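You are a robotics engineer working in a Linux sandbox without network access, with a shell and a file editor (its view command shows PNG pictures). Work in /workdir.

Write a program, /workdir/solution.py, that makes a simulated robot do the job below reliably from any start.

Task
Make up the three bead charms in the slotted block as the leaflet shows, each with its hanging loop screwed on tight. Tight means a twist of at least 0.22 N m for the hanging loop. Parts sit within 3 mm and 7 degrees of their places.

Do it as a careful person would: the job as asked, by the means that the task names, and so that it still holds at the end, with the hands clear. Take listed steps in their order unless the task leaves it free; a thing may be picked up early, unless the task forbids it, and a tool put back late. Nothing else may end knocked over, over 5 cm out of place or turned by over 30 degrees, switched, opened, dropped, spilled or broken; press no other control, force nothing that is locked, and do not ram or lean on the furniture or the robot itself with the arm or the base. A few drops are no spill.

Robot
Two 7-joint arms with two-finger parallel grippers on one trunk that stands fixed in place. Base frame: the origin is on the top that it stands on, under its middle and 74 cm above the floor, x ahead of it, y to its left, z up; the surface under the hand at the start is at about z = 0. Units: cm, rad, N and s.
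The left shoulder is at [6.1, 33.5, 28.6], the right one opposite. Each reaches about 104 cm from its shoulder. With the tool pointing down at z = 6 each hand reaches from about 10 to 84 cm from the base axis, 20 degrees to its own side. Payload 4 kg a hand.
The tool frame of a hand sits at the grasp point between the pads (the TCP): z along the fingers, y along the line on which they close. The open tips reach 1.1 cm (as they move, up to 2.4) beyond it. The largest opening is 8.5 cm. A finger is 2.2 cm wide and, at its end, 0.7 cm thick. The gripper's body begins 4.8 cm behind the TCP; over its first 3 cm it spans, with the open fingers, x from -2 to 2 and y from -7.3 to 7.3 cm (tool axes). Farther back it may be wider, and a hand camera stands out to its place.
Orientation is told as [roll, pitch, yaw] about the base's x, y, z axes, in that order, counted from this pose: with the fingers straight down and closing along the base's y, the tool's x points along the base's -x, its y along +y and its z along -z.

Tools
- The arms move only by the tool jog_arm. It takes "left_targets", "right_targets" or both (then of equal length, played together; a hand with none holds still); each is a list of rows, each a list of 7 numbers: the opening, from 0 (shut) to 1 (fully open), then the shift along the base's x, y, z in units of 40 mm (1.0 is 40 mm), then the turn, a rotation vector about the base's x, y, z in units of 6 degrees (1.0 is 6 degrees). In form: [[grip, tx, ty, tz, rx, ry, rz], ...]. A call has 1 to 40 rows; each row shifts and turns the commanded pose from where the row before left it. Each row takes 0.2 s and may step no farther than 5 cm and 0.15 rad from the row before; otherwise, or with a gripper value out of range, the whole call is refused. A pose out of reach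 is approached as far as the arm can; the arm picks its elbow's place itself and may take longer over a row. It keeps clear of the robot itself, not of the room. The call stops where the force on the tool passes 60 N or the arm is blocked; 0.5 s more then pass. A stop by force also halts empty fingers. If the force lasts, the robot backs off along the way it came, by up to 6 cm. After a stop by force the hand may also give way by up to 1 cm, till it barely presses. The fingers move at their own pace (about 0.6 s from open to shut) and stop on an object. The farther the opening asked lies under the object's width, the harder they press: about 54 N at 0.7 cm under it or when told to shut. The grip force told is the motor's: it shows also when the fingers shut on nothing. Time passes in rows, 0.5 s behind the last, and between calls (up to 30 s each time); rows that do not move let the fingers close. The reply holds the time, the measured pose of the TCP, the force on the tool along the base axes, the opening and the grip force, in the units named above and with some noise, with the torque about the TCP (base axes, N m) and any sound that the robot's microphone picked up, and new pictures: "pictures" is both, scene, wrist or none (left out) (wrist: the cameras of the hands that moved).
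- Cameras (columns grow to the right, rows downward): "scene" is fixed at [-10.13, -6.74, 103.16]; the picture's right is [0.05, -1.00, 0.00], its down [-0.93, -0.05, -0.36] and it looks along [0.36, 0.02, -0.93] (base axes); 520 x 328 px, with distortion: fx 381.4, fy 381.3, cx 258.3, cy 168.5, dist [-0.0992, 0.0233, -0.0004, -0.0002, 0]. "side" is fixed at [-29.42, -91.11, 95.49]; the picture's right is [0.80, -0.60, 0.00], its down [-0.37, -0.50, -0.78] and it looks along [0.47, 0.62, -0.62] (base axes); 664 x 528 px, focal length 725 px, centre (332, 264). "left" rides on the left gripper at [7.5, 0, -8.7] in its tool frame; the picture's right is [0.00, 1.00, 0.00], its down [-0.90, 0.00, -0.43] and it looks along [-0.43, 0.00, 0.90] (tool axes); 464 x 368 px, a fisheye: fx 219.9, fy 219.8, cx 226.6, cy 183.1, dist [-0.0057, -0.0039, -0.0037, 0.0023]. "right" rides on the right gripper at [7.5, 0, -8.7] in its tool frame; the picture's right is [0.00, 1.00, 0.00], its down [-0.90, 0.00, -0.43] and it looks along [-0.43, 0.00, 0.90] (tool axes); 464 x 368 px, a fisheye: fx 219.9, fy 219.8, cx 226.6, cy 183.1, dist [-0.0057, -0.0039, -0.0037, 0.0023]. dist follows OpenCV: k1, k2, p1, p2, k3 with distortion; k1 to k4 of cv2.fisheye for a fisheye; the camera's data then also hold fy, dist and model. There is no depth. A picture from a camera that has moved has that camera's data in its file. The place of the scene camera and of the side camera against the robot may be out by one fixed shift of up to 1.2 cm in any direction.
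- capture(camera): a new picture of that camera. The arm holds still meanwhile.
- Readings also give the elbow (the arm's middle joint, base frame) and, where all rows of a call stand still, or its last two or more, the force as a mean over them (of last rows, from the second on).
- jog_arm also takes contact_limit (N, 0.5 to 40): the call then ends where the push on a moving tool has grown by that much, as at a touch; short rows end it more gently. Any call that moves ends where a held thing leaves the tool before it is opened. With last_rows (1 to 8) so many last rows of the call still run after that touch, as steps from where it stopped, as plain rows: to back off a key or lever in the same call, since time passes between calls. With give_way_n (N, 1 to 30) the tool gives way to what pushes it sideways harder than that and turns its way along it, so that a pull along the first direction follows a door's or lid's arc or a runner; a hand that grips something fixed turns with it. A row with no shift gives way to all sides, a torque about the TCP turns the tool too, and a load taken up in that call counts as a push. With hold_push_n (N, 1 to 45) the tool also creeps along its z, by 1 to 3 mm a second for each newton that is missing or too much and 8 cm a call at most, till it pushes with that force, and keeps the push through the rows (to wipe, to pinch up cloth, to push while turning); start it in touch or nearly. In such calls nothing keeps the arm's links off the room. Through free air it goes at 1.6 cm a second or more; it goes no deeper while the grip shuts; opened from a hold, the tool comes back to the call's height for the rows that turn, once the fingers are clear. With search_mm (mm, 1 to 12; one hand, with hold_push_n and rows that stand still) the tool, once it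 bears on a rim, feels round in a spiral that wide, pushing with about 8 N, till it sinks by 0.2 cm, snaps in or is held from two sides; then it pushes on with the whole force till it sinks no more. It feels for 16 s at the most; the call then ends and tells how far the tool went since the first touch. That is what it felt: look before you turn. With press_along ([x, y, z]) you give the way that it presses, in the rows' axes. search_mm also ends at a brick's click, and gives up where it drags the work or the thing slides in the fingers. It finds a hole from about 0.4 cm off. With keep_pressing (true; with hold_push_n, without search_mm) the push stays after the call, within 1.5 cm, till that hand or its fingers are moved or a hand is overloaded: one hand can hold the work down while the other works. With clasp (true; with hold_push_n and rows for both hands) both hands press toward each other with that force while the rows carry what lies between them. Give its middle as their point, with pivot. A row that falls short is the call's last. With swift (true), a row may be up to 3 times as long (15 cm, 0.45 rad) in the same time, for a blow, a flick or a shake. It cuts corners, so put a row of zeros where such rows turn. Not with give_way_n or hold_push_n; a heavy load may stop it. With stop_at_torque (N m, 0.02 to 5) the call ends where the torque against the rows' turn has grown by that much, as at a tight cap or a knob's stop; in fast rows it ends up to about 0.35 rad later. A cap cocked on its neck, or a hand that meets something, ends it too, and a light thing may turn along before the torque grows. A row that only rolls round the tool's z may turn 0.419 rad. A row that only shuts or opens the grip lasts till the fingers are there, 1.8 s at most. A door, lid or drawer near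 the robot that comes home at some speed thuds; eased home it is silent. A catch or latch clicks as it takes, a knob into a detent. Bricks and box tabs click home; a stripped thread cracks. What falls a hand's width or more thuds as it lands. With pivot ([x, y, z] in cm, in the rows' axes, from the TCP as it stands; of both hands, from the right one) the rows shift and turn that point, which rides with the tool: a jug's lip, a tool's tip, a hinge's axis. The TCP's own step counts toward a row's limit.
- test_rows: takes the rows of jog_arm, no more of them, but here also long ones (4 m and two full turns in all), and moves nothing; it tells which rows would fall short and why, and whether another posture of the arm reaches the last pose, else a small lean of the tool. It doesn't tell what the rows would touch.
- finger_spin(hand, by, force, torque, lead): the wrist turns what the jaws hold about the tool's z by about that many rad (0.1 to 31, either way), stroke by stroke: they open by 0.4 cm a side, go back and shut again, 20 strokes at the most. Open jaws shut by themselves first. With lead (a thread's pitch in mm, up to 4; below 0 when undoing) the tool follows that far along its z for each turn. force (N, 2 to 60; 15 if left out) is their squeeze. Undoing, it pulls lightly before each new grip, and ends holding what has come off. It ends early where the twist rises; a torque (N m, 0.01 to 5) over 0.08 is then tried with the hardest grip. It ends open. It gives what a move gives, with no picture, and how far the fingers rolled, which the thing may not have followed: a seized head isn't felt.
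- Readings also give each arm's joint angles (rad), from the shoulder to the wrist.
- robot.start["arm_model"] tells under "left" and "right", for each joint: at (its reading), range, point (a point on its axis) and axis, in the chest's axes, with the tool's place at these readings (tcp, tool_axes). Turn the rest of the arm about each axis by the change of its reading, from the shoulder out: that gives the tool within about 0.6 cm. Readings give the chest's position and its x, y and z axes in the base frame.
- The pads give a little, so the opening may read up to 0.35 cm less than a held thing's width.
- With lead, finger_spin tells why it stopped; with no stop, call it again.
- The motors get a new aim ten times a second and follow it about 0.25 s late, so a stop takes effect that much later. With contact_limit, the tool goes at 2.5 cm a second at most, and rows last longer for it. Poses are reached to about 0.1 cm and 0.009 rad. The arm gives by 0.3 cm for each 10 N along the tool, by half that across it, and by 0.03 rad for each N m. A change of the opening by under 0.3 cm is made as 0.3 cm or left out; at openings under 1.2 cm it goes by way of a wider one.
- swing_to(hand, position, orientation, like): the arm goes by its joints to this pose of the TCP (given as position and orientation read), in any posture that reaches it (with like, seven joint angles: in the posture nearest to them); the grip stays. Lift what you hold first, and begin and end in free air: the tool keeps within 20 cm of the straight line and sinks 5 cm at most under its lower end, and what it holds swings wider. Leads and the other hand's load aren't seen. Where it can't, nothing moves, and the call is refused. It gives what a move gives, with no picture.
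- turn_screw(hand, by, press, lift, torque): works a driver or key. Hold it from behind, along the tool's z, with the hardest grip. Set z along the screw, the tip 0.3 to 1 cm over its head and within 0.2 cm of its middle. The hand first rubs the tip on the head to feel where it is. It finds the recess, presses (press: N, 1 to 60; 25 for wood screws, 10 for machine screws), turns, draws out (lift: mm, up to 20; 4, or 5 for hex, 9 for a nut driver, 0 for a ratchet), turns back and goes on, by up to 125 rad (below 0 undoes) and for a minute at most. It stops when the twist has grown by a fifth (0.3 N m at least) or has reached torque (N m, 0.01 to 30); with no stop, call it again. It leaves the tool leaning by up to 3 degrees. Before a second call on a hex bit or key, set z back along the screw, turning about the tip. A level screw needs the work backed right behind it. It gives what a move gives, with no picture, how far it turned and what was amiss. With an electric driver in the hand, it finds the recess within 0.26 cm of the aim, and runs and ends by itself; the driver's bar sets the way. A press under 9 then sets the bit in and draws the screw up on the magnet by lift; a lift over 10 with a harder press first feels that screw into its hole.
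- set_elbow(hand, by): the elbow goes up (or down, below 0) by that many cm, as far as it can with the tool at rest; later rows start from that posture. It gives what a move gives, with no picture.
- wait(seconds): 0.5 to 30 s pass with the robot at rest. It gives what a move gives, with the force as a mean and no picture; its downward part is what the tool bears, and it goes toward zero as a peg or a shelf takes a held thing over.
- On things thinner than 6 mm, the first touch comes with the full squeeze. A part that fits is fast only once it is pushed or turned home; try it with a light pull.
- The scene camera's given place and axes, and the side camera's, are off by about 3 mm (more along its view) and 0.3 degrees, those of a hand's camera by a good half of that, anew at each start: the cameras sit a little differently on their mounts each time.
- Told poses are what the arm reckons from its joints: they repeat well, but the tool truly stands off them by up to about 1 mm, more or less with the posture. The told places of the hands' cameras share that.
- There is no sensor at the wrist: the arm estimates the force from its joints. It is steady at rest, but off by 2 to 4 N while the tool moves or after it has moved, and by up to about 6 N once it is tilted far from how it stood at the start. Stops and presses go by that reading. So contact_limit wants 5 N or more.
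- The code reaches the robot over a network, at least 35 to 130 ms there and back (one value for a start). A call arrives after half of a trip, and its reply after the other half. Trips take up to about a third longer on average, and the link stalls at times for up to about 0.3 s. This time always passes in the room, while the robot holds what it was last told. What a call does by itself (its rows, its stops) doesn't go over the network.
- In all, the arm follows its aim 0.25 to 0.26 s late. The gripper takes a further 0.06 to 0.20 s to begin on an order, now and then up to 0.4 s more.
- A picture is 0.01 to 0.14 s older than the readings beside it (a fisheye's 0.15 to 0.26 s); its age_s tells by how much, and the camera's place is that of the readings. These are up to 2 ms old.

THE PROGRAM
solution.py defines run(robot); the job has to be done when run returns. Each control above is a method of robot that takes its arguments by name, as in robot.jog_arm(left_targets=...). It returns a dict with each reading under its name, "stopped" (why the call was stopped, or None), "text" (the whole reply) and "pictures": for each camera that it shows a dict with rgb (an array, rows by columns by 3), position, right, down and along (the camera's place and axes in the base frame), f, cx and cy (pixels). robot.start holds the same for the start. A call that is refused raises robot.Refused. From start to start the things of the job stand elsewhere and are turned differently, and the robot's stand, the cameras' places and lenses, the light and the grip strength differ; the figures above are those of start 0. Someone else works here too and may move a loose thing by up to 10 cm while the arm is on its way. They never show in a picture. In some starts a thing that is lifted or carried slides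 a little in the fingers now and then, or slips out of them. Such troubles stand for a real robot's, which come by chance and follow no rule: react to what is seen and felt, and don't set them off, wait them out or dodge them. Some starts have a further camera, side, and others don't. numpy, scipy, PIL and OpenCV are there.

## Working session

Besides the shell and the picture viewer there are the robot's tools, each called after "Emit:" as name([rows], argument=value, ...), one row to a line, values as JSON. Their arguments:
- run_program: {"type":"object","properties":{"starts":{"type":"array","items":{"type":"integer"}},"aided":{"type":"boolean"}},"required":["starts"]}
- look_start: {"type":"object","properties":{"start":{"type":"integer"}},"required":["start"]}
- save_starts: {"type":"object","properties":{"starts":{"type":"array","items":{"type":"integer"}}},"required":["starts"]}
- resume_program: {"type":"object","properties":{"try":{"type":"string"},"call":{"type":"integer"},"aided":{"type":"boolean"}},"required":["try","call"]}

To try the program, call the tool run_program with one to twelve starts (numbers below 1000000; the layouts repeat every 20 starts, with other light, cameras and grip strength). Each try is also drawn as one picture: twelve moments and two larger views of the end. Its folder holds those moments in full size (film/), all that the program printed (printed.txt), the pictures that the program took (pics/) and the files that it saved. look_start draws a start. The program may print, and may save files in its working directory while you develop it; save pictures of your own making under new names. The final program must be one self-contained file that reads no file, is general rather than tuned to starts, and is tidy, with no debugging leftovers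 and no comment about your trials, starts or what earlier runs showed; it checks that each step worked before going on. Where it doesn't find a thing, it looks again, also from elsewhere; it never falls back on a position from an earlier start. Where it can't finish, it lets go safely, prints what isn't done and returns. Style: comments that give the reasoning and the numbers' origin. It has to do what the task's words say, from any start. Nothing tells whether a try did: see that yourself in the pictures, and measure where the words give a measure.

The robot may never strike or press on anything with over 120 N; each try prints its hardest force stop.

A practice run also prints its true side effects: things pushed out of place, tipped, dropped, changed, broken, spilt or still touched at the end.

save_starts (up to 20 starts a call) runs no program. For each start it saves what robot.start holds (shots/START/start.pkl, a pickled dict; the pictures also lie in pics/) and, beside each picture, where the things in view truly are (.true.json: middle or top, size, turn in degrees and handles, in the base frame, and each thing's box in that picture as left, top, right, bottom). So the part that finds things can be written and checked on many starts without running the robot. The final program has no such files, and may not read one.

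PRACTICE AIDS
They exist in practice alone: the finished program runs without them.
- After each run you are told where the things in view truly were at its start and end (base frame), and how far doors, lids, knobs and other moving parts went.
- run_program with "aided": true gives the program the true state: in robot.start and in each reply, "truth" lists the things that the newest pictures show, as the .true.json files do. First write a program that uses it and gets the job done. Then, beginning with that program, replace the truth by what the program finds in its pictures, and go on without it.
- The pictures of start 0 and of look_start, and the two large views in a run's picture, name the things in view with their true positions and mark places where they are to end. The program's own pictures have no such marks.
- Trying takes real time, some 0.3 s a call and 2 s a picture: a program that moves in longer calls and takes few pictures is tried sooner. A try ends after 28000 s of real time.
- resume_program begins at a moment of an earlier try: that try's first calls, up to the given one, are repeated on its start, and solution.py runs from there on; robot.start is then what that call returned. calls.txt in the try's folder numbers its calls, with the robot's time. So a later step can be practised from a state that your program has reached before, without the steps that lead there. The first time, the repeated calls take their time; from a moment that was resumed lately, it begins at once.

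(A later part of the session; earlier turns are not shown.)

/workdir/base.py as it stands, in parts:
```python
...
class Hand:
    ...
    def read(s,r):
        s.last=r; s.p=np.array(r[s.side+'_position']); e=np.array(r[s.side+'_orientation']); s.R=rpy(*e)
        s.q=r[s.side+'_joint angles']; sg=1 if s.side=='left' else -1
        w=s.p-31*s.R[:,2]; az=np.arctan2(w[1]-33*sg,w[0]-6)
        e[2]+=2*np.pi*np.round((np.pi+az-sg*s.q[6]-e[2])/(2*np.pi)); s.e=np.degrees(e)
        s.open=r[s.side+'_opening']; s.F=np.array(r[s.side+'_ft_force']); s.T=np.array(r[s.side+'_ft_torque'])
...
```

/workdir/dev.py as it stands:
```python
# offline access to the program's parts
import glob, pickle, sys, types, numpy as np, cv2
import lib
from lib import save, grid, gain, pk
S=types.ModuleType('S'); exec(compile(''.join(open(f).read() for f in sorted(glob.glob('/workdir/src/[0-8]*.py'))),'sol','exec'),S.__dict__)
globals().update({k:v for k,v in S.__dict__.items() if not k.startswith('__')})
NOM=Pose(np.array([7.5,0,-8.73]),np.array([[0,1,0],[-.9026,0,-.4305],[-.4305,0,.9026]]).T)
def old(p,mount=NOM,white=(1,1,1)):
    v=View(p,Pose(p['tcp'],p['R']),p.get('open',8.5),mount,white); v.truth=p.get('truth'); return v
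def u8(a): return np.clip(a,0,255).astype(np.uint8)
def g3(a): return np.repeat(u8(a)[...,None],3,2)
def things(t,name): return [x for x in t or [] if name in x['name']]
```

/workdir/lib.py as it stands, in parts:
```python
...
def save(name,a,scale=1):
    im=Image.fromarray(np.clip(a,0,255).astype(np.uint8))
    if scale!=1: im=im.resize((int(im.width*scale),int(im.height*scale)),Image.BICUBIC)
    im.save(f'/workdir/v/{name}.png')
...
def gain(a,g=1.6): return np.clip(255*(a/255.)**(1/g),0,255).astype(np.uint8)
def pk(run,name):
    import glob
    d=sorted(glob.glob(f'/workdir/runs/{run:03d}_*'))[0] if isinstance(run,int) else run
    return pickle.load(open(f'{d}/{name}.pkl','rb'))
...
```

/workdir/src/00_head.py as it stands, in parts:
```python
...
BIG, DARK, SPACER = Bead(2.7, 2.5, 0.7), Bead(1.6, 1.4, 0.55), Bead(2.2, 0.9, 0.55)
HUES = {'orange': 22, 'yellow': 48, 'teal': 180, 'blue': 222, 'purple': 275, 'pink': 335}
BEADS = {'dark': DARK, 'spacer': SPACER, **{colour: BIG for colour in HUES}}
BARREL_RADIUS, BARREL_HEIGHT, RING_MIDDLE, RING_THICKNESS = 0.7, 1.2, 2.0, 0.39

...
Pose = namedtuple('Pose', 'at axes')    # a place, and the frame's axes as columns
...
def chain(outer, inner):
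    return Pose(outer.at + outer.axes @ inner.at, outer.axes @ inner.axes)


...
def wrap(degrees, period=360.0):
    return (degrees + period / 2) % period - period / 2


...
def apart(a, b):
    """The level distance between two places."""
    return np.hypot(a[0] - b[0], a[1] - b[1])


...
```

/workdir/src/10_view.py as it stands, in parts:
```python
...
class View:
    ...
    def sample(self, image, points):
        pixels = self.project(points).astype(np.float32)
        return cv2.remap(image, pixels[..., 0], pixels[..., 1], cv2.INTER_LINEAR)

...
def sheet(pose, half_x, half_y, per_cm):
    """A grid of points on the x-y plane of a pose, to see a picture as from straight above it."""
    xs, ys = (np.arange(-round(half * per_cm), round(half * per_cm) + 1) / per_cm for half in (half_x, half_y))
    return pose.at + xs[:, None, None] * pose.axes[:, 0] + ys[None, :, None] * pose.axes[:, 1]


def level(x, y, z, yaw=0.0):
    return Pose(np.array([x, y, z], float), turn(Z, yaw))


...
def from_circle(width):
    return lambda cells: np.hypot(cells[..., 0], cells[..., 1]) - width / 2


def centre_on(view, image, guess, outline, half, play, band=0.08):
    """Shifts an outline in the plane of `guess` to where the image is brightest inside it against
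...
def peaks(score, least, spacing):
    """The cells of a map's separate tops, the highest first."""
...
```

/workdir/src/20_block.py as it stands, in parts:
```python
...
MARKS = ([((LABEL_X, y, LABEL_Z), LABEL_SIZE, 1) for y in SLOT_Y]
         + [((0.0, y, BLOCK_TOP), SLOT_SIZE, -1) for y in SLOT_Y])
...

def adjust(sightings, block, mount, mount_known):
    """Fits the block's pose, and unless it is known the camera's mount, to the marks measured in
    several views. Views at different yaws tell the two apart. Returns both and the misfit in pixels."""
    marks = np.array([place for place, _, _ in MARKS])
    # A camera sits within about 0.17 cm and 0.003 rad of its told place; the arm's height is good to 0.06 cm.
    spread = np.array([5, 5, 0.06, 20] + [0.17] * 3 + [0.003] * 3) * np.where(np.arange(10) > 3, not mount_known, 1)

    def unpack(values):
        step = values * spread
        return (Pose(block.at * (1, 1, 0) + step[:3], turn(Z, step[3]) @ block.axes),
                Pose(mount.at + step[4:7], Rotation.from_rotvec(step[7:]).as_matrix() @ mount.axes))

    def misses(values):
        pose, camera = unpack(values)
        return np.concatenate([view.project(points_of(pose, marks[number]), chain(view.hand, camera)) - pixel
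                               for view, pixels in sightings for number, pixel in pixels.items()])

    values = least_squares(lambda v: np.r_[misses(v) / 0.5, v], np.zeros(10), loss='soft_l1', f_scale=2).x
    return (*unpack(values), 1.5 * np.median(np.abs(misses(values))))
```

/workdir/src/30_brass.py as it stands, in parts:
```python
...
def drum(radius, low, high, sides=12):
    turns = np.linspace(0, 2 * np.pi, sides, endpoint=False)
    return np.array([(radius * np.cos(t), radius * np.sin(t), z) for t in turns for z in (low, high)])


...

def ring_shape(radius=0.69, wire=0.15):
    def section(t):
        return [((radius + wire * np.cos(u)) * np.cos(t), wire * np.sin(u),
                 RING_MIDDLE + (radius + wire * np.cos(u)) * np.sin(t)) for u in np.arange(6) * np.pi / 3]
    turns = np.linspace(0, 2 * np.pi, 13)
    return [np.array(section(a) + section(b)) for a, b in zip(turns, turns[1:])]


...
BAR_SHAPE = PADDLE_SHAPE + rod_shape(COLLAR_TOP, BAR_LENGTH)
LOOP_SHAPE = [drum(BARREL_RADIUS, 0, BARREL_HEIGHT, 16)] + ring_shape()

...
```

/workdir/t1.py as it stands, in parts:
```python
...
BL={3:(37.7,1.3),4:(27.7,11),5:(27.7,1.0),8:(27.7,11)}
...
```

View /workdir/v/m.png

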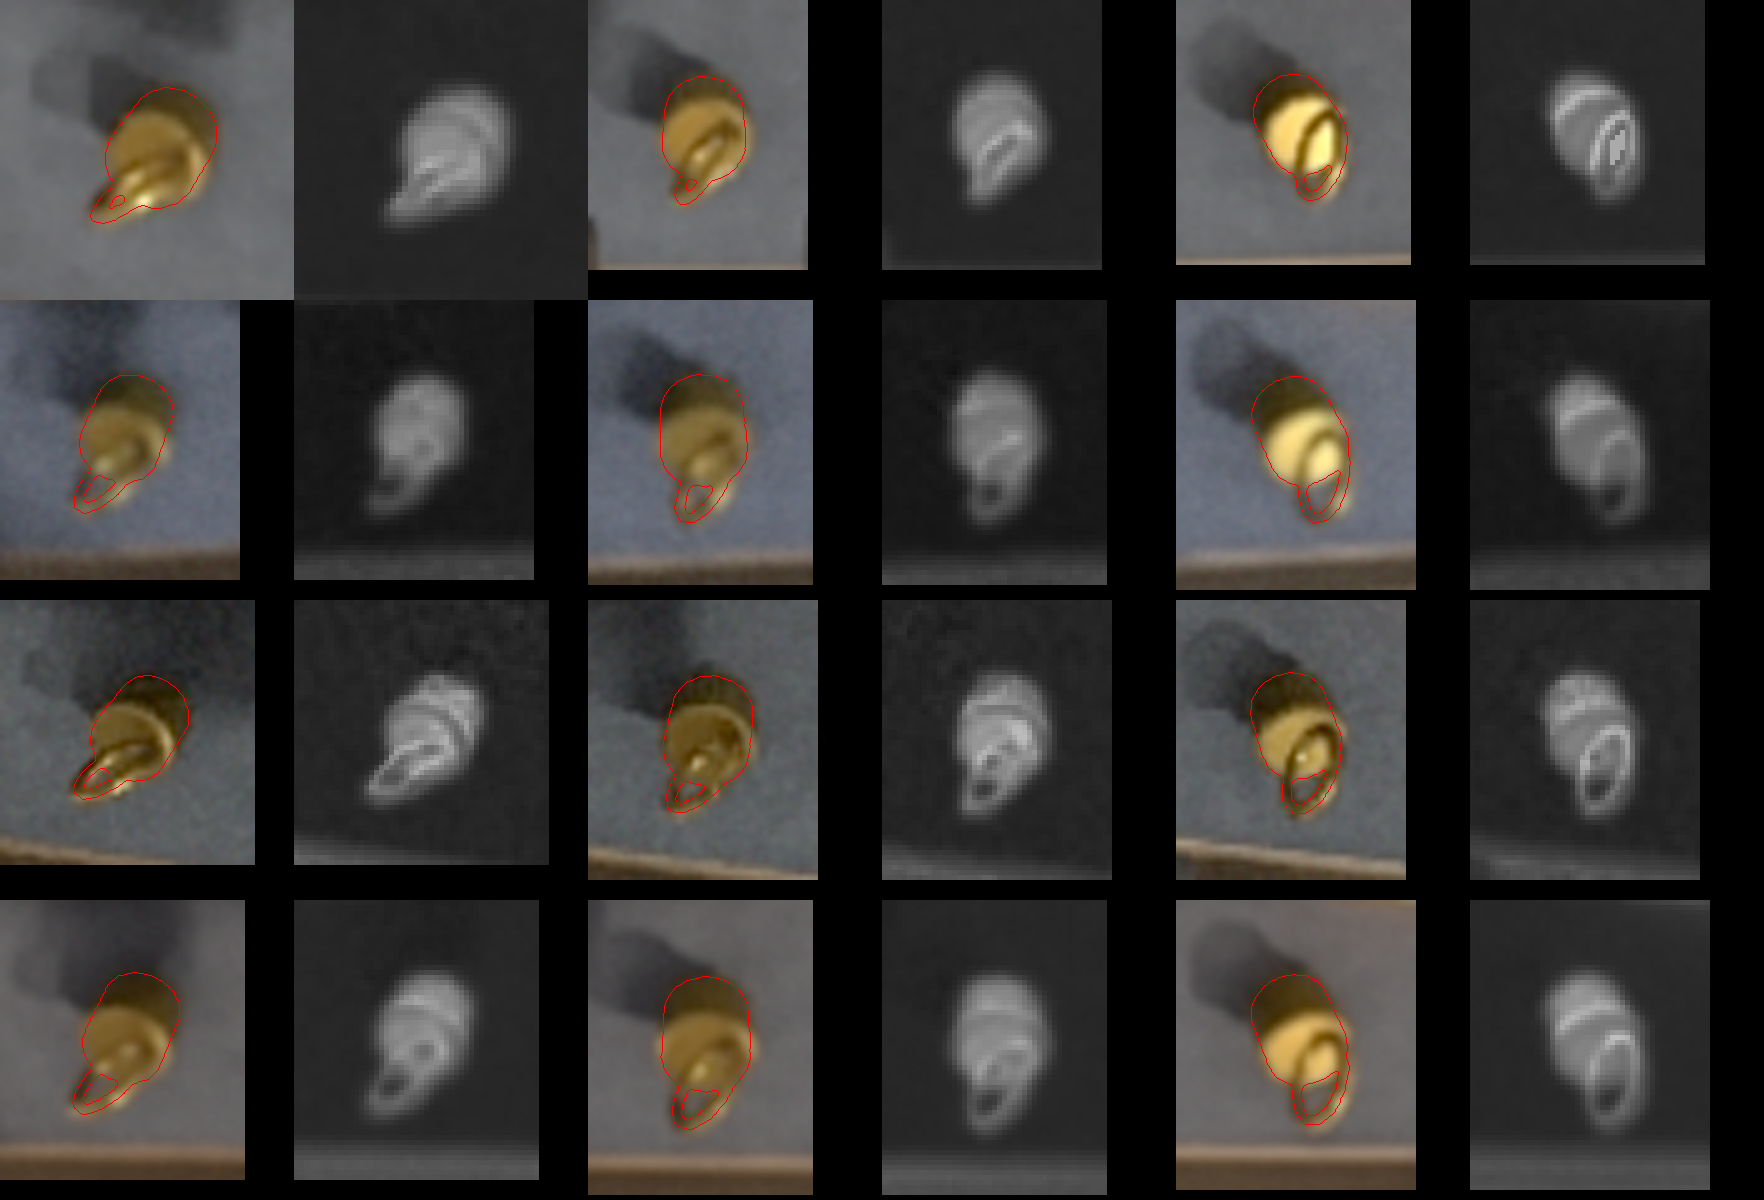

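```bash
cd /workdir; python3 - <<'EOF'
s=open('src/30_brass.py').read()
s=s.replace("radius=0.69, wire=0.15","radius=0.62, wire=0.08").replace("drum(BARREL_RADIUS, 0, BARREL_HEIGHT, 16)","drum(0.65, 0, 1.15, 16)")
open('src/30_brass.py','w').write(s)
s=open('src/00_head.py').read()
s=s.replace("0.7, 1.2, 2.0, 0.39","0.7, 1.2, 1.85, 0.39")
open('src/00_head.py','w').write(s)
s=open('src/20_block.py').read()
s=s.replace('''def adjust(''','''def white_of(view, block):
    """Gains for red, green and blue that make the labels' paper neutral."""
    paper = np.vstack([view.sample(view.raw.astype(np.float32), sheet(chain(block, level(*place)), 0.6, 0.8, 10))
                       .reshape(-1, 3) for place, _, sign in MARKS if sign > 0])
    colour = paper[paper.sum(1) > np.median(paper.sum(1))].mean(0)
    return colour.mean() / colour


def adjust(''')
open('src/20_block.py','w').write(s)
EOF
cat > src/40_beads.py <<'EOF'
# ---------------------------------------------------------------- finding the beads

Sighting = namedtuple('Sighting', 'at name strength colour')


def hue_of(colour):
    return float(cv2.cvtColor(np.float32([[colour]]), cv2.COLOR_RGB2HSV)[0, 0, 0])


def spot_beads(view, half=(22, 26)):
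    """Round things that differ from their surroundings on nearly every side, named by size and colour."""
    per_cm, sectors = 8, 10
    cells = sheet(level(*view.camera.at[:2], 1.4), *half, per_cm)
    rgb = view.sample(view.rgb, cells)
    seen = view.sample(view.clear, cells)
    red, green, blue = np.log(cv2.GaussianBlur(rgb, (0, 0), 0.8) + 14).transpose(2, 0, 1)
    # Shadows change the brightness alone, so it counts for less than the tint.
    looks = np.dstack([red - green, green - blue, 0.4 * (red + green + blue) / 3])
    grid = sheet(level(0, 0, 0), 2.2, 2.2, per_cm)
    radius = np.linalg.norm(grid, axis=-1)
    sector = np.floor(np.arctan2(grid[..., 1], grid[..., 0]) / (2 * np.pi) * sectors) % sectors

    def mean(image, mask):
        return cv2.filter2D(image, -1, np.float32(mask / mask.sum()))

    found = []
    for bead in (BIG, SPACER, DARK):
        edge = bead.width / 2
        inner, outer = (radius > 0.55 * edge) & (radius < 0.92 * edge), (radius > edge + 0.12) & (radius < edge + 0.55)
        body = mean(looks, inner)
        steps = np.array([mean(looks, inner & (sector == k)) - mean(looks, outer & (sector == k))
                          for k in range(sectors)])
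        way = body - mean(looks, outer)
        way /= np.linalg.norm(way, axis=-1, keepdims=True) + 1e-6
        score = np.sort((steps * way).sum(-1), axis=0)[1:5].mean(0) * (mean(seen, radius < edge + 0.4) > 0.97)
        colours, grounds = mean(rgb, inner), mean(rgb, outer)
        for i, j in peaks(score, 0.07, 1.2 * per_cm):
            name = name_bead(bead, colours[i, j], grounds[i, j])
            if name:
                found.append(Sighting(cells[i, j], name, float(score[i, j]), colours[i, j]))
    beads = []
    for sighting in sorted(found, key=lambda s: -s.strength * BEADS[s.name].width):
        if all(apart(sighting.at, other.at) > 0.42 * (BEADS[sighting.name].width + BEADS[other.name].width)
               for other in beads):
            beads.append(sighting)
    return beads


def name_bead(bead, colour, ground):
    """The name of the bead of that size that has this colour, if there is one."""
    richness, hue = 1 - colour.min() / colour.max(), hue_of(colour)
    if bead is SPACER:
        return 'spacer' if richness < 0.25 and colour.mean() > 1.15 * ground.mean() else None
    if bead is DARK:
        return 'dark' if 0.2 < richness < 0.7 and abs(wrap(hue - 18)) < 25 and colour.mean() < 1.1 * ground.mean() else None
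    name = min(HUES, key=lambda name: abs(wrap(hue - HUES[name])))
    return name if richness > (0.6 if name in ('orange', 'yellow') else 0.25) else None


def find_hole(view, top, bead, play):
    """The middle of a bead's hole in the plane of `top`, and how much darker than its rim it is (0 to 1)."""
    shade = np.log(view.rgb[..., :2].mean(2) + 10)
    at, contrast = centre_on(view, -shade, top, from_circle(bead.hole), [bead.hole / 2] * 2, play, band=0.1)
    return at, 1 - np.exp(-contrast)


EOF
cat > t9.py <<'EOF'
from dev import *
import time
from t1 import BL
CAL={k:Pose(*v) for k,v in pickle.load(open('cal013.pkl','rb')).items()}
for s in (3,4,5,8):
    d=f'runs/013_start{s}'; W=white_of(old(pk(d,'Rb1'),CAL[s,'R']),level(*BL[s],0)); print(s,W)
    T={tuple(x['centre']):x for n in('Rs','Rt','Rp') for x in pk(d,n)['truth'] if 'bead' in x['name'] or 'spacer' in x['name']}
    for n in ('Rs','Rt','Rp'):
        v=old(pk(d,n),CAL[s,'R'],W); t=time.time(); B=spot_beads(v); out=[]
        for b in B:
            c=min(T,key=lambda c:apart(c,b.at)); ok=apart(c,b.at)<1
            h,k=find_hole(v,level(*b.at[:2],T[c]['foot_top_z'][1]),BEADS[b.name],.6)
            out.append(f"{b.name}{'' if ok else ' FALSE'+str(b.at.round())} {b.strength:.2f} h{hue_of(b.colour):.0f} r{1-b.colour.min()/b.colour.max():.2f}"+(f" e{apart(c,b.at):.1f} [{h[0]-c[0]:.2f} {h[1]-c[1]:.2f} {k:.2f}]" if ok and n!='Rs' else ''))
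        print(' ',n,len(B),round(time.time()-t,1),'; '.join(sorted(out)))
EOF
python3 t9.py
```

```text
3 [1.0181677  0.97076356 1.0124259 ]
  Rs 25 1.6 dark 0.13 h10 r0.21; dark 0.20 h15 r0.24; dark 0.22 h19 r0.28; dark 0.22 h19 r0.28; dark FALSE[ 28. -33.   1.] 0.10 h27 r0.32; dark FALSE[ 55. -10.   1.] 0.15 h28 r0.38; dark FALSE[ 55. -14.   1.] 0.10 h26 r0.39; dark FALSE[ 55. -17.   1.] 0.10 h27 r0.34; orange 0.57 h25 r0.68; pink 0.29 h354 r0.32; purple 0.28 h285 r0.30; spacer 0.16 h125 r0.14; spacer 0.29 h44 r0.09; spacer 0.30 h38 r0.09; spacer 0.30 h43 r0.10; spacer FALSE[ 53. -11.   1.] 0.11 h29 r0.07; spacer FALSE[ 53. -14.   1.] 0.13 h30 r0.07; spacer FALSE[ 53. -17.   1.] 0.13 h32 r0.07; spacer FALSE[ 53. -31.   1.] 0.13 h34 r0.07; spacer FALSE[ 53. -35.   1.] 0.11 h33 r0.06; spacer FALSE[ 53. -40.   1.] 0.11 h30 r0.07; spacer FALSE[ 56. -15.   1.] 0.09 h27 r0.10; spacer FALSE[ 57. -12.   1.] 0.20 h25 r0.05; spacer FALSE[34. -6.  1.] 0.19 h23 r0.04; yellow 0.63 h45 r0.63
  Rt 22 1.5 dark 0.20 h18 r0.26 e0.2 [-0.03 -0.07 0.45]; dark 0.23 h19 r0.31 e0.1 [-0.03 -0.10 0.53]; dark 0.25 h19 r0.32 e0.1 [-0.00 -0.07 0.51]; dark 0.34 h25 r0.51 e0.8 [-0.66 0.47 0.00]; dark FALSE[ 28. -31.   1.] 0.10 h28 r0.39; dark FALSE[ 28. -33.   1.] 0.12 h28 r0.39; dark FALSE[ 33. -17.   1.] 0.15 h9 r0.21; dark FALSE[ 33. -35.   1.] 0.10 h28 r0.37; dark FALSE[ 36. -35.   1.] 0.11 h28 r0.38; dark FALSE[37. -9.  1.] 0.10 h24 r0.22; dark FALSE[39. -9.  1.] 0.10 h25 r0.24; orange 0.66 h26 r0.79 e0.1 [0.01 -0.17 0.38]; purple 0.20 h289 r0.26 e0.6 [-0.03 -0.11 0.51]; spacer 0.31 h44 r0.10 e0.2 [0.01 -0.10 0.43]; spacer 0.32 h40 r0.10 e0.1 [-0.00 -0.06 0.41]; spacer 0.32 h43 r0.10 e0.1 [-0.01 -0.08 0.58]; spacer FALSE[ 52. -10.   1.] 0.08 h28 r0.06; spacer FALSE[ 52. -13.   1.] 0.13 h28 r0.05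; spacer FALSE[ 53. -40.   1.] 0.08 h30 r0.06; spacer FALSE[34.  0.  1.] 0.18 h24 r0.05; spacer FALSE[34. -6.  1.] 0.22 h26 r0.04; yellow 0.70 h46 r0.70 e0.1 [0.02 -0.11 0.36]
  Rp 20 1.5 dark 0.25 h20 r0.37 e0.2 [0.04 0.05 0.63]; dark 0.27 h20 r0.36 e0.1 [0.04 -0.03 0.67]; dark FALSE[ 28. -24.   1.] 0.12 h31 r0.40; dark FALSE[ 28. -26.   1.] 0.13 h30 r0.44; dark FALSE[ 30. -17.   1.] 0.46 h33 r0.58; dark FALSE[ 32. -39.   1.] 0.19 h38 r0.30; dark FALSE[ 34. -35.   1.] 0.11 h28 r0.38; dark FALSE[ 35. -35.   1.] 0.11 h27 r0.38; dark FALSE[ 41. -16.   1.] 0.12 h24 r0.22; dark FALSE[36. -8.  1.] 0.12 h22 r0.49; dark FALSE[40. -8.  1.] 0.12 h23 r0.53; orange 0.64 h28 r0.82 e0.4 [0.02 -0.04 0.42]; pink 0.14 h353 r0.29 e0.8 [0.78 -0.22 0.00]; purple 0.20 h274 r0.28 e0.9 [0.66 0.56 0.00]; spacer 0.23 h42 r0.13 e0.2 [0.04 0.07 0.64]; spacer 0.27 h73 r0.25 e0.5 [0.04 0.03 0.83]; spacer 0.33 h44 r0.11 e0.0 [0.05 -0.00 0.70]; spacer FALSE[34.  0.  1.] 0.11 h24 r0.09; spacer FALSE[34. -6.  1.] 0.16 h23 r0.08; yellow 0.74 h46 r0.73 e0.2 [0.05 -0.02 0.46]
4 [1.0334268  1.0330521  0.93954915]
  Rs 18 1.5 dark 0.20 h4 r0.27; dark 0.22 h7 r0.23; dark 0.22 h8 r0.29; orange 0.51 h25 r0.73; pink 0.19 h353 r0.30; purple 0.25 h295 r0.28; spacer 0.17 h65 r0.13; spacer 0.28 h43 r0.08; spacer 0.28 h44 r0.08; spacer 0.32 h43 r0.10; spacer FALSE[ 43. -36.   1.] 0.11 h23 r0.08; spacer FALSE[ 45. -10.   1.] 0.17 h6 r0.03; spacer FALSE[ 54. -22.   1.] 0.10 h352 r0.02; spacer FALSE[ 54. -26.   1.] 0.13 h359 r0.02; spacer FALSE[43. -7.  1.] 0.11 h10 r0.06; spacer FALSE[45. -4.  1.] 0.11 h344 r0.07; spacer FALSE[46. -7.  1.] 0.17 h354 r0.04; yellow 0.52 h44 r0.63
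  Rt 22 1.5 blue 0.41 h227 r0.25 e0.5 [0.34 0.38 0.00]; dark 0.23 h13 r0.27 e0.1 [-0.00 -0.07 0.64]; dark 0.23 h13 r0.27 e0.1 [-0.03 -0.08 0.62]; dark 0.28 h16 r0.32 e0.1 [-0.04 -0.05 0.66]; dark 0.35 h26 r0.49 e1.0 [-0.81 0.51 0.00]; dark FALSE[ 18. -16.   1.] 0.10 h28 r0.33; dark FALSE[ 27. -25.   1.] 0.10 h28 r0.33; dark FALSE[ 29. -25.   1.] 0.10 h27 r0.33; dark FALSE[26.  2.  1.] 0.12 h19 r0.37; dark FALSE[30.  2.  1.] 0.11 h17 r0.35; orange 0.72 h25 r0.76 e0.1 [-0.05 -0.06 0.53]; purple 0.28 h280 r0.40 e0.6 [-0.03 -0.10 0.51]; spacer 0.33 h40 r0.13 e0.1 [-0.05 -0.08 0.67]; spacer 0.33 h45 r0.08 e0.1 [-0.02 -0.07 0.58]; spacer 0.33 h45 r0.09 e0.1 [-0.03 -0.08 0.60]; spacer FALSE[ 43. -27.   1.] 0.09 h26 r0.05; spacer FALSE[ 43. -31.   1.] 0.08 h25 r0.05; spacer FALSE[19. -8.  1.] 0.08 h302 r0.07; spacer FALSE[24.  4.  1.] 0.21 h26 r0.03; spacer FALSE[24. 10.  1.] 0.19 h24 r0.04; spacer FALSE[43. -1.  1.] 0.11 h340 r0.03; yellow 0.71 h46 r0.67 e0.1 [-0.02 -0.05 0.48]
  Rp 21 1.8 blue 0.51 h219 r0.49 e0.5 [0.23 0.43 0.00]; dark 0.23 h16 r0.31 e0.0 [-0.08 -0.07 0.70]; dark 0.24 h14 r0.30 e0.1 [-0.02 -0.10 0.72]; dark FALSE[ 18. -14.   1.] 0.12 h29 r0.38; dark FALSE[ 18. -16.   1.] 0.14 h28 r0.38; dark FALSE[ 22. -35.   1.] 0.28 h35 r0.41; dark FALSE[ 26. -25.   1.] 0.12 h27 r0.36; dark FALSE[ 28. -25.   1.] 0.11 h28 r0.37; dark FALSE[ 30. -25.   1.] 0.11 h29 r0.37; dark FALSE[ 35. -25.   1.] 0.11 h29 r0.39; dark FALSE[20. -7.  1.] 0.45 h32 r0.55; dark FALSE[26.  2.  1.] 0.13 h20 r0.48; dark FALSE[30.  2.  1.] 0.13 h21 r0.49; orange 0.67 h27 r0.80 e0.2 [-0.07 -0.10 0.54]; pink 0.16 h344 r0.28 e0.9 [0.83 -0.20 0.00]; pink 0.24 h321 r0.26 e0.7 [-0.07 -0.13 0.75]; spacer 0.21 h39 r0.11 e0.1 [-0.05 -0.03 0.75]; spacer 0.34 h40 r0.14 e0.0 [-0.02 -0.06 0.78]; spacer FALSE[24.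  4.  1.] 0.15 h25 r0.06; spacer FALSE[24. 10.  1.] 0.13 h21 r0.06; yellow 0.75 h45 r0.74 e0.1 [-0.13 -0.05 0.48]
5 [0.95683175 0.9965307  1.0510796 ]
  Rs 23 1.8 dark 0.19 h14 r0.25; dark 0.20 h19 r0.25; dark 0.21 h20 r0.31; dark FALSE[ 18. -27.   1.] 0.14 h30 r0.37; dark FALSE[ 18. -30.   1.] 0.17 h30 r0.44; dark FALSE[ 18. -32.   1.] 0.19 h31 r0.53; dark FALSE[ 18. -34.   1.] 0.26 h30 r0.58; dark FALSE[ 44. -10.   1.] 0.18 h22 r0.24; dark FALSE[ 54. -19.   1.] 0.18 h15 r0.21; dark FALSE[ 57. -12.   1.] 0.25 h17 r0.69; orange 0.54 h26 r0.73; spacer 0.17 h72 r0.14; spacer 0.19 h344 r0.22; spacer 0.24 h34 r0.19; spacer 0.26 h37 r0.12; spacer 0.26 h38 r0.11; spacer 0.29 h46 r0.09; spacer FALSE[ 41. -40.   1.] 0.10 h22 r0.09; spacer FALSE[ 45. -11.   1.] 0.17 h11 r0.05; spacer FALSE[ 45. -15.   1.] 0.15 h19 r0.05; spacer FALSE[ 50. -32.   1.] 0.11 h23 r0.03; spacer FALSE[24. -6.  1.] 0.13 h15 r0.07; yellow 0.57 h46 r0.62
  Rt 20 1.8 dark 0.22 h20 r0.42 e0.5 [0.16 0.47 0.00]; dark 0.24 h18 r0.33 e0.1 [-0.15 -0.07 0.53]; dark 0.28 h19 r0.40 e0.1 [-0.07 -0.10 0.45]; dark FALSE[ 18. -31.   1.] 0.11 h30 r0.37; dark FALSE[ 18. -32.   1.] 0.13 h28 r0.39; dark FALSE[28. -9.  1.] 0.11 h17 r0.37; orange 0.65 h26 r0.80 e0.1 [-0.20 -0.12 0.31]; spacer 0.18 h256 r0.03 e1.0 [-0.82 -0.58 0.00]; spacer 0.19 h343 r0.16 e0.8 [-0.14 -0.12 0.67]; spacer 0.25 h82 r0.23 e0.4 [-0.07 -0.09 0.74]; spacer 0.30 h39 r0.13 e0.1 [-0.10 0.06 0.57]; spacer 0.30 h41 r0.09 e0.1 [-0.08 0.01 0.52]; spacer 0.33 h44 r0.10 e0.0 [-0.05 -0.07 0.55]; spacer FALSE[ 41. -31.   1.] 0.10 h28 r0.07; spacer FALSE[ 41. -36.   1.] 0.10 h19 r0.05; spacer FALSE[ 41. -40.   1.] 0.09 h19 r0.05; spacer FALSE[ 42. -13.   1.] 0.12 h18 r0.06; spacer FALSE[24.  0.  1.] 0.19 h18 r0.04; spacer FALSE[24. -6.  1.] 0.20 h24 r0.03; yellow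 0.72 h46 r0.72 e0.1 [-0.00 -0.13 0.40]
  Rp 19 1.8 blue 0.15 h214 r0.29 e0.4 [-0.16 -0.09 0.52]; dark 0.19 h18 r0.38 e0.0 [-0.02 -0.01 0.58]; dark 0.27 h18 r0.36 e0.0 [-0.03 -0.09 0.68]; dark FALSE[ 18. -34.   1.] 0.17 h29 r0.48; dark FALSE[ 22. -43.   1.] 0.27 h23 r0.56; dark FALSE[ 31. -15.   1.] 0.14 h20 r0.37; dark FALSE[ 34. -15.   1.] 0.11 h22 r0.26; dark FALSE[26. -8.  1.] 0.11 h24 r0.61; dark FALSE[30. -8.  1.] 0.12 h23 r0.59; orange 0.61 h27 r0.84 e0.4 [-0.07 0.00 0.39]; purple FALSE[ 28. -31.   1.] 0.20 h263 r0.34; spacer 0.29 h42 r0.11 e0.0 [-0.02 0.11 0.66]; spacer 0.32 h44 r0.11 e0.1 [0.04 -0.05 0.72]; spacer FALSE[ 20. -31.   1.] 0.11 h17 r0.03; spacer FALSE[ 27. -32.   1.] 0.20 h5 r0.16; spacer FALSE[24.  0.  1.] 0.12 h23 r0.11; spacer FALSE[24. -6.  1.] 0.11 h19 r0.09; spacer FALSE[31. -9.  1.] 0.11 h217 r0.11; yellow 0.75 h45 r0.76 e0.1 [0.06 -0.12 0.40]
8 [0.9082599 1.0016718 1.1102936]
  Rs 20 1.6 blue FALSE[ 20. -22.   1.] 0.10 h226 r0.35; dark 0.17 h8 r0.21; dark 0.19 h5 r0.23; dark FALSE[ 18. -10.   1.] 0.14 h29 r0.39; dark FALSE[ 18. -20.   1.] 0.23 h28 r0.30; dark FALSE[24. -7.  1.] 0.11 h13 r0.28; dark FALSE[44. -4.  1.] 0.15 h23 r0.29; orange 0.45 h26 r0.71; pink 0.13 h353 r0.27; spacer 0.17 h320 r0.25; spacer 0.22 h48 r0.04; spacer 0.24 h49 r0.06; spacer 0.25 h51 r0.05; spacer FALSE[ 43. -22.   1.] 0.11 h22 r0.07; spacer FALSE[ 43. -27.   1.] 0.11 h21 r0.06; spacer FALSE[ 43. -31.   1.] 0.11 h20 r0.06; spacer FALSE[ 52. -17.   1.] 0.10 h241 r0.07; spacer FALSE[42. -5.  1.] 0.10 h320 r0.04; spacer FALSE[44. -6.  1.] 0.15 h272 r0.03; teal 0.13 h185 r0.26
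  Rt 22 1.5 dark 0.21 h13 r0.29 e0.2 [0.01 -0.30 0.39]; dark 0.22 h16 r0.31 e0.3 [0.03 -0.32 0.45]; dark 0.32 h25 r0.49 e0.6 [-0.56 0.32 0.00]; dark FALSE[ 16. -23.   1.] 0.10 h29 r0.47; dark FALSE[ 17. -17.   1.] 0.11 h29 r0.38; dark FALSE[ 22. -26.   1.] 0.12 h21 r0.36; dark FALSE[ 29. -26.   1.] 0.11 h29 r0.35; dark FALSE[26.  1.  1.] 0.10 h18 r0.38; orange 0.64 h26 r0.75 e0.2 [-0.08 -0.30 0.31]; purple 0.25 h282 r0.33 e0.7 [0.07 -0.24 0.32]; spacer 0.29 h44 r0.07 e0.4 [0.05 -0.31 0.38]; spacer 0.30 h45 r0.07 e0.4 [0.04 -0.35 0.37]; spacer 0.31 h37 r0.07 e0.1 [0.04 -0.26 0.53]; spacer FALSE[ 43. -25.   1.] 0.08 h10 r0.05; spacer FALSE[ 43. -28.   1.] 0.09 h12 r0.04; spacer FALSE[ 43. -32.   1.] 0.09 h11 r0.04; spacer FALSE[24.  4.  1.] 0.22 h27 r0.04; spacer FALSE[24. 10.  1.] 0.17 h18 r0.03; spacer FALSE[42. -4.  1.] 0.12 h240 r0.06; spacer FALSE[42. -6.  1.] 0.12 h240 r0.06; spacer FALSE[42. -9.  1.] 0.12 h259 r0.04; yellow 0.65 h47 r0.69 e0.1 [-0.06 -0.24 0.39]
  Rp 21 1.7 dark 0.25 h16 r0.33 e0.1 [-0.00 -0.07 0.59]; dark 0.25 h18 r0.35 e0.1 [-0.05 0.01 0.54]; dark FALSE[ 18. -14.   1.] 0.10 h29 r0.38; dark FALSE[ 18. -16.   1.] 0.11 h29 r0.39; dark FALSE[ 22. -26.   1.] 0.16 h19 r0.41; dark FALSE[ 26. -25.   1.] 0.11 h28 r0.39; dark FALSE[ 29. -26.   1.] 0.12 h28 r0.39; dark FALSE[ 31. -26.   1.] 0.10 h29 r0.38; dark FALSE[ 33. -27.   1.] 0.10 h29 r0.44; dark FALSE[20. -4.  1.] 0.13 h30 r0.46; dark FALSE[22. -6.  1.] 0.38 h30 r0.51; dark FALSE[26.  2.  1.] 0.13 h21 r0.49; dark FALSE[30.  2.  1.] 0.11 h23 r0.51; dark FALSE[33. -7.  1.] 0.11 h16 r0.24; orange 0.63 h28 r0.78 e0.2 [-0.05 -0.08 0.41]; pink 0.11 h346 r0.27 e0.8 [0.79 -0.30 0.00]; spacer 0.23 h39 r0.05 e0.2 [-0.02 0.04 0.57]; spacer 0.32 h39 r0.08 e0.1 [0.03 0.05 0.65]; spacer FALSE[24.  4.  1.] 0.15 h23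 r0.07; spacer FALSE[24. 10.  1.] 0.13 h20 r0.08; yellow 0.71 h47 r0.72 e0.2 [0.01 -0.10 0.44]
```

```bash
cd /workdir; cat > t10.py <<'EOF'
from dev import *
from t1 import BL
CAL={k:Pose(*v) for k,v in pickle.load(open('cal013.pkl','rb')).items()}
ims=[]
for s in (3,4,5,8):
    d=f'runs/013_start{s}'; W=white_of(old(pk(d,'Rb1'),CAL[s,'R']),level(*BL[s],0))
    v=old(pk(d,'Rt'),CAL[s,'R'],W); c=sheet(level(v.hand.at[0]+2,v.hand.at[1]-4,1.6),10,16,18)
    a=v.sample(v.rgb,c)[::-1,::-1]; hsv=cv2.cvtColor(cv2.GaussianBlur(a,(0,0),1.5),cv2.COLOR_RGB2HSV)
    h=hsv.copy(); h[...,1]=1; h[...,2]=255
    ims+=[gain(u8(a),1.4),g3(hsv[...,1]*255),u8(cv2.cvtColor(h,cv2.COLOR_HSV2RGB))]
save('m',grid(ims,3))
EOF
python3 t10.py
```

```text
(no output)
```

View /workdir/v/m.png

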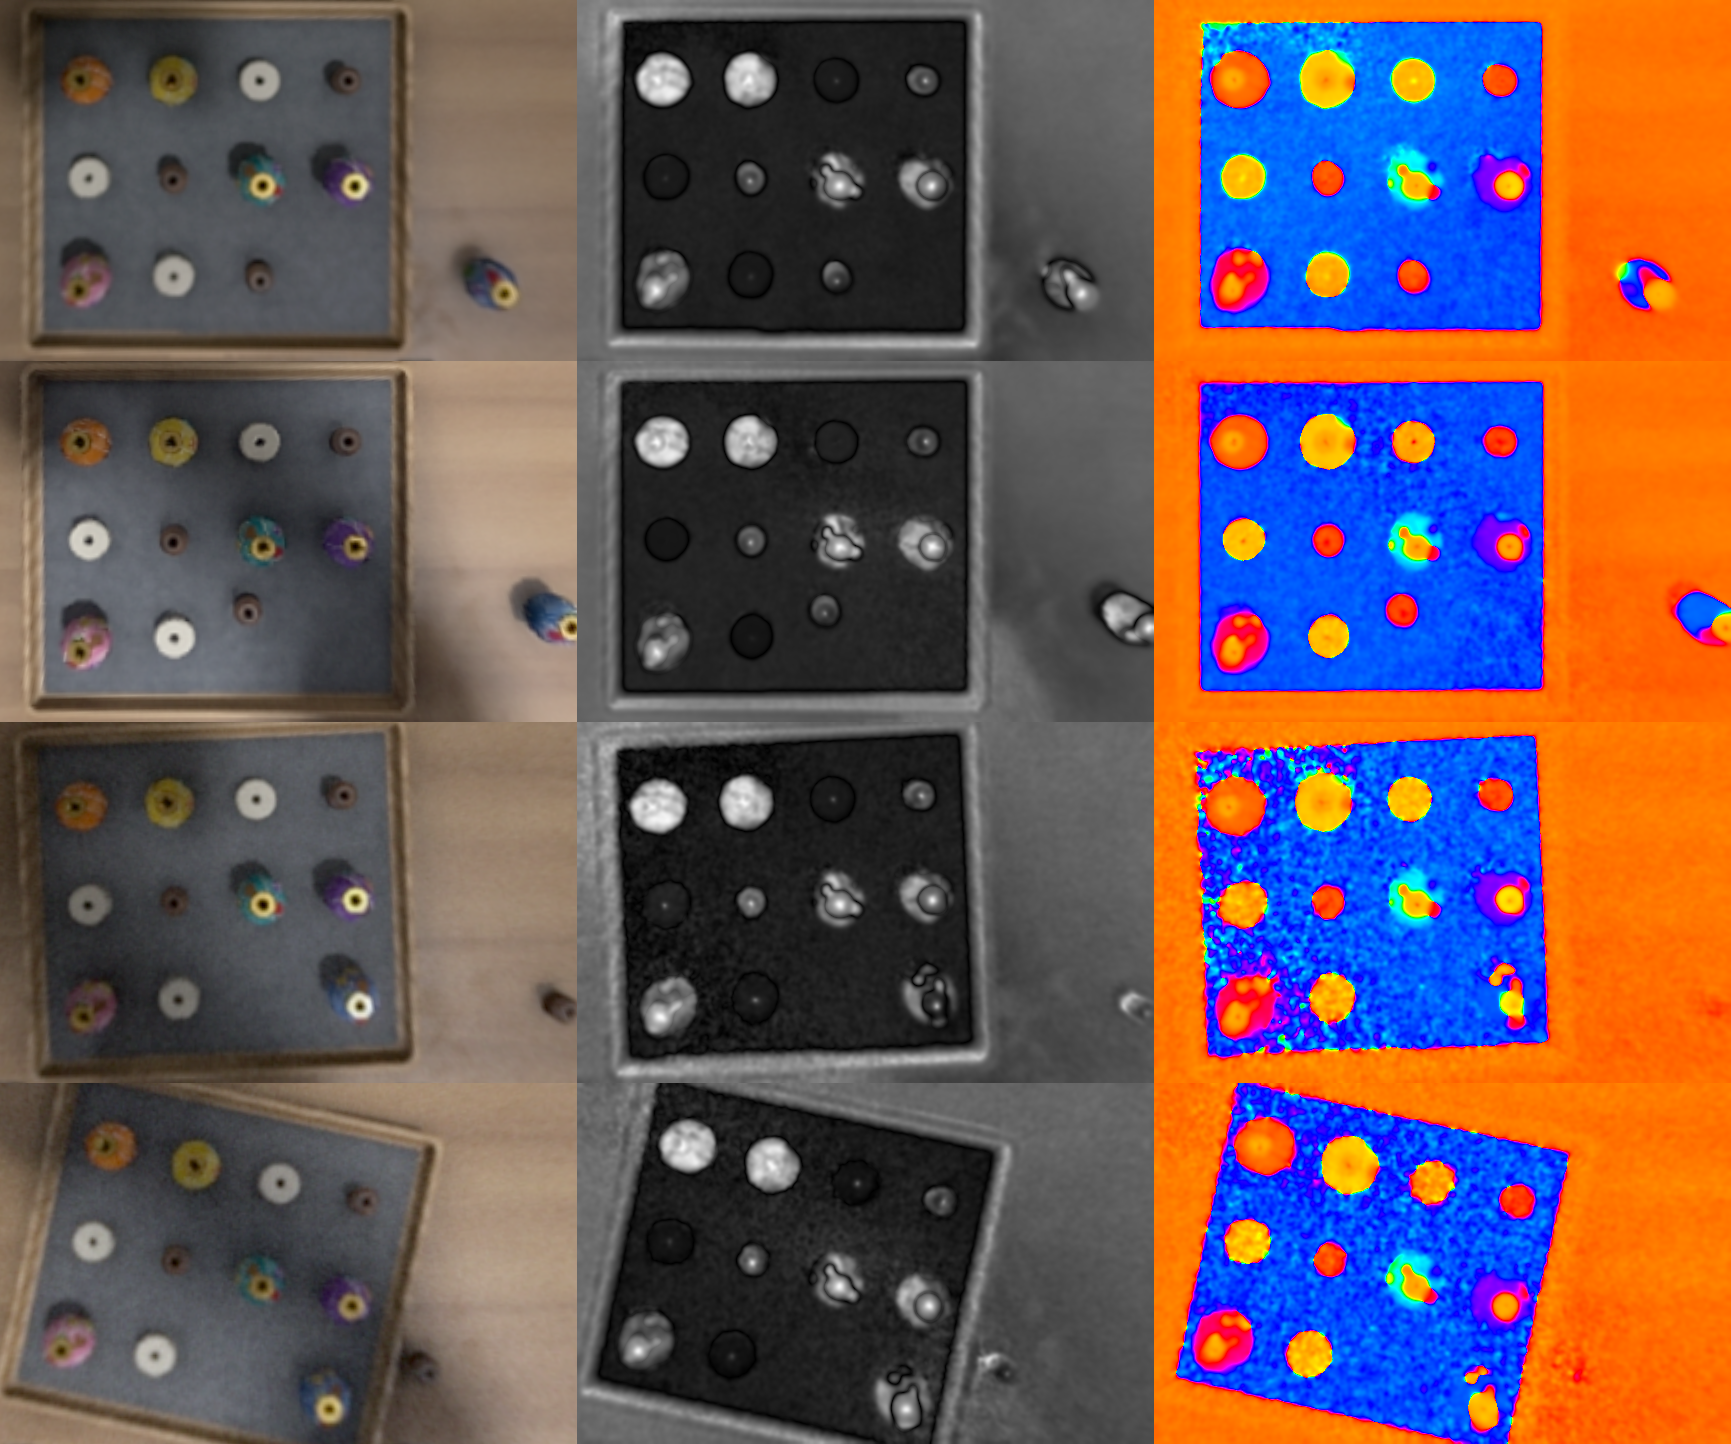

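```bash
cd /workdir; python3 - <<'EOF'
s=open('src/00_head.py').read()
s=s.replace("""HUES = {'orange': 22, 'yellow': 48, 'teal': 180, 'blue': 222, 'purple': 275, 'pink': 335}
BEADS = {'dark': DARK, 'spacer': SPACER, **{colour: BIG for colour in HUES}}""",
"""# For each big bead: its range of hues, the saturation that sets it off from the bluish mat or the
# orange wood, and the least share of its outline that has this colour (the rest is flecks and eyelet).
COLOURS = {'orange': (10, 35, 0.66, 0.35), 'yellow': (39, 65, 0.58, 0.45), 'teal': (150, 198, 0.30, 0.13),
           'blue': (203, 245, 0.33, 0.11), 'purple': (255, 305, 0.28, 0.16), 'pink': (315, 358, 0.24, 0.20)}
BEADS = {'dark': DARK, 'spacer': SPACER, **{colour: BIG for colour in COLOURS}}""")
open('src/00_head.py','w').write(s)
EOF
cat > src/40_beads.py <<'EOF'
# ---------------------------------------------------------------- finding the beads

Sighting = namedtuple('Sighting', 'at name strength')


def spot_beads(view, middle, half, z=1.4):
    """The beads that lie within `half` of a place, wherever their holes point."""
    per_cm, sectors = 8, 10
    cells = sheet(level(*middle[:2], z), half + 2, half + 2, per_cm)
    rgb, seen = view.sample(view.rgb, cells), view.sample(view.clear, cells)
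    grid = sheet(level(0, 0, 0), 2.4, 2.4, per_cm)
    radius = np.linalg.norm(grid, axis=-1)
    sector = np.floor(np.arctan2(grid[..., 1], grid[..., 0]) / (2 * np.pi) * sectors) % sectors

    def mean(image, mask):
        return cv2.filter2D(image, -1, np.float32(mask / mask.sum()))

    def tops(score, least, name):
        in_sight = mean(seen, radius < BEADS[name].width / 2 + 0.3) > 0.95
        return [Sighting(cells[i, j], name, float(score[i, j] / least)) for i, j in
                peaks(score * in_sight, least, 1.5 * per_cm) if np.abs(cells[i, j] - middle)[:2].max() <= half]

    def stands_out(image, bead):
        """By how much a disc exceeds its surroundings on nearly every side; an edge does so on half at most."""
        edge = bead.width / 2
        inner, outer = (radius > 0.45 * edge) & (radius < 0.9 * edge), (radius > edge + 0.1) & (radius < edge + 0.6)
        steps = [mean(image, inner & (sector == k)) - mean(image, outer & (sector == k)) for k in range(sectors)]
        return np.sort(steps, axis=0)[1:4].mean(0)

    # The big beads are told by their colour.
    hue, saturation, value = cv2.split(cv2.cvtColor(cv2.GaussianBlur(rgb, (0, 0), 0.6), cv2.COLOR_RGB2HSV))
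    saturation *= value / (value + 4)       # the hue of black is noise
    big = []
    for name, (low, high, rich, least) in COLOURS.items():
        match = np.clip(np.minimum(hue - low, high - hue) / 6 + 0.5, 0, 1) * np.clip((saturation - rich) / 0.1 + 0.5, 0, 1)
        big += tops(mean(match, radius < 1.4) - mean(match, (radius > 1.8) & (radius < 2.4)), least, name)

    # A spacer is white on any ground. A dark bead is redder than the mat or darker than the table.
    red, _, blue = cv2.split(np.log(rgb + 12))
    tint = mean(red - blue, radius < 0.7)
    small = tops(stands_out(blue, SPACER) * (np.abs(tint) < 0.25), 0.16, 'spacer')
    small += tops(np.maximum(stands_out(red - blue, DARK), 0.6 * stands_out(-red, DARK)) * (tint > 0.08) * (tint < 0.8),
                  0.15, 'dark')

    beads = []
    for group in (big, small):
        for sighting in sorted(group, key=lambda s: -s.strength):
            if all(apart(sighting.at, other.at) > 0.42 * (BEADS[sighting.name].width + BEADS[other.name].width)
                   for other in beads):
                beads.append(sighting)
    return beads


def find_hole(view, top, bead, play):
    """The middle of a bead's hole in the plane of `top`, and how much darker than its rim it is (0 to 1)."""
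    shade = np.log(view.rgb[..., :2].mean(2) + 10)
    at, contrast = centre_on(view, -shade, top, from_circle(bead.hole), [bead.hole / 2] * 2, play, band=0.1)
    return at, 1 - np.exp(-contrast)


EOF
cat > t9.py <<'EOF'
from dev import *
import time
from t1 import BL
CAL={k:Pose(*v) for k,v in pickle.load(open('cal013.pkl','rb')).items()}
for s in (3,4,5,8):
    d=f'runs/013_start{s}'; W=white_of(old(pk(d,'Rb1'),CAL[s,'R']),level(*BL[s],0))
    T={tuple(x['centre']):x for n in('Rs','Rt','Rp') for x in pk(d,n)['truth'] if 'bead' in x['name'] or 'spacer' in x['name']}
    for n in ('Rs','Rt','Rp'):
        v=old(pk(d,n),CAL[s,'R'],W); t=time.time(); B=spot_beads(v,v.hand.at,24); out=[]
        for b in B:
            if b.at[0]>BL[s][0]+10 or b.at[1]>BL[s][1]-10: continue
            c=min(T,key=lambda c:apart(c,b.at)); e=apart(c,b.at)
            out.append(f"{b.name[:3]}{'' if e<1.2 else ' FALSE'+str(b.at[:2].round())} {b.strength:.1f}"+(f'({e:.1f})' if .5<e<1.2 else ''))
        print(s,n,len(out),round(time.time()-t,1),', '.join(sorted(out)))
EOF
python3 t9.py
```

```text
3 Rs 12 0.6 dar 1.9, dar 2.1, dar 2.1, dar 2.5, ora 1.1, pin 1.9, pur 2.4, spa 4.2, spa 4.4, spa 4.5, tea 2.1, yel 1.3
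3 Rt 17 0.6 dar 2.0, dar 2.3, dar 2.4, dar 2.8(0.7), dar FALSE[ 28. -33.] 1.0, dar FALSE[ 32. -39.] 1.7, dar FALSE[ 33. -35.] 1.1, dar FALSE[ 35. -35.] 1.0, dar FALSE[ 46. -15.] 1.1, ora 1.5, pin 2.2, pur 2.7, spa 4.4, spa 4.4, spa 4.5, tea 2.3, yel 1.3
3 Rp 12 0.6 blu 2.5, dar 2.6, dar 2.6, dar FALSE[ 30. -35.] 1.0, dar FALSE[ 34. -35.] 1.1, ora 2.0, pin 2.3, pur 3.5, spa 2.4, spa 4.5, tea 2.7, yel 1.5
4 Rs 13 0.6 blu 1.9, dar 1.5(0.9), dar 1.9, dar 2.0, dar 2.0, dar FALSE[ 32. -11.] 1.9, ora 1.4, pin 2.3, pur 2.6, spa 3.8, spa 4.0, spa 4.4, tea 2.5
4 Rt 12 0.6 blu 4.6, dar 2.1, dar 2.2, dar 2.6, ora 1.5, pin 2.2, pur 3.4, spa 4.2, spa 4.3, spa 4.3, tea 2.8, yel 1.2
4 Rp 12 0.6 blu 7.0(0.5), dar 1.5(0.7), dar 2.2, dar 2.4, dar FALSE[ 22. -35.] 2.1, ora 1.9, pin 2.3, pur 3.5, spa 1.7, spa 4.2, tea 2.9, yel 1.3
5 Rs 13 0.6 blu 1.4, dar 1.8, dar 2.1(0.5), dar 2.2, dar FALSE[29. -9.] 1.1, ora 1.4, pin 2.1, pur 2.0, spa 3.9, spa 4.1, spa 4.5, tea 1.7, yel 1.1
5 Rt 13 0.6 blu 2.1, dar 2.2(0.5), dar 2.3, dar 2.8, dar FALSE[ 18. -33.] 1.2, ora 1.8, pin 2.1, pur 2.8, spa 4.4, spa 4.6, spa 4.6, tea 2.5, yel 1.4
5 Rp 12 0.6 blu 4.0, dar 1.9, dar 2.4, dar FALSE[ 19. -35.] 1.4, dar FALSE[ 22. -42.] 2.7, ora 2.0, pin 2.4, pur 3.7, spa 3.7, spa 4.4, tea 2.8, yel 1.5
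8 Rs 11 0.7 blu 3.0, dar 1.5, dar 1.5, ora 1.3, pin 2.2, pur 2.4, spa 3.4, spa 3.8, spa 3.9, tea 2.3, yel 1.0(0.6)
8 Rt 13 0.6 blu 2.7, dar 2.0, dar 2.2, dar FALSE[ 17. -17.] 1.0, dar FALSE[ 22. -26.] 1.3, ora 1.4, pin 2.3, pur 3.1, spa 4.1, spa 4.4, spa 4.6, tea 2.3, yel 1.3
8 Rp 11 0.6 dar 2.2, dar 2.5, dar FALSE[ 18. -13.] 1.0, dar FALSE[ 22. -26.] 1.8, ora 1.7, pin 2.5, pur 3.6, spa 3.1, spa 4.6, tea 2.4, yel 1.4
```

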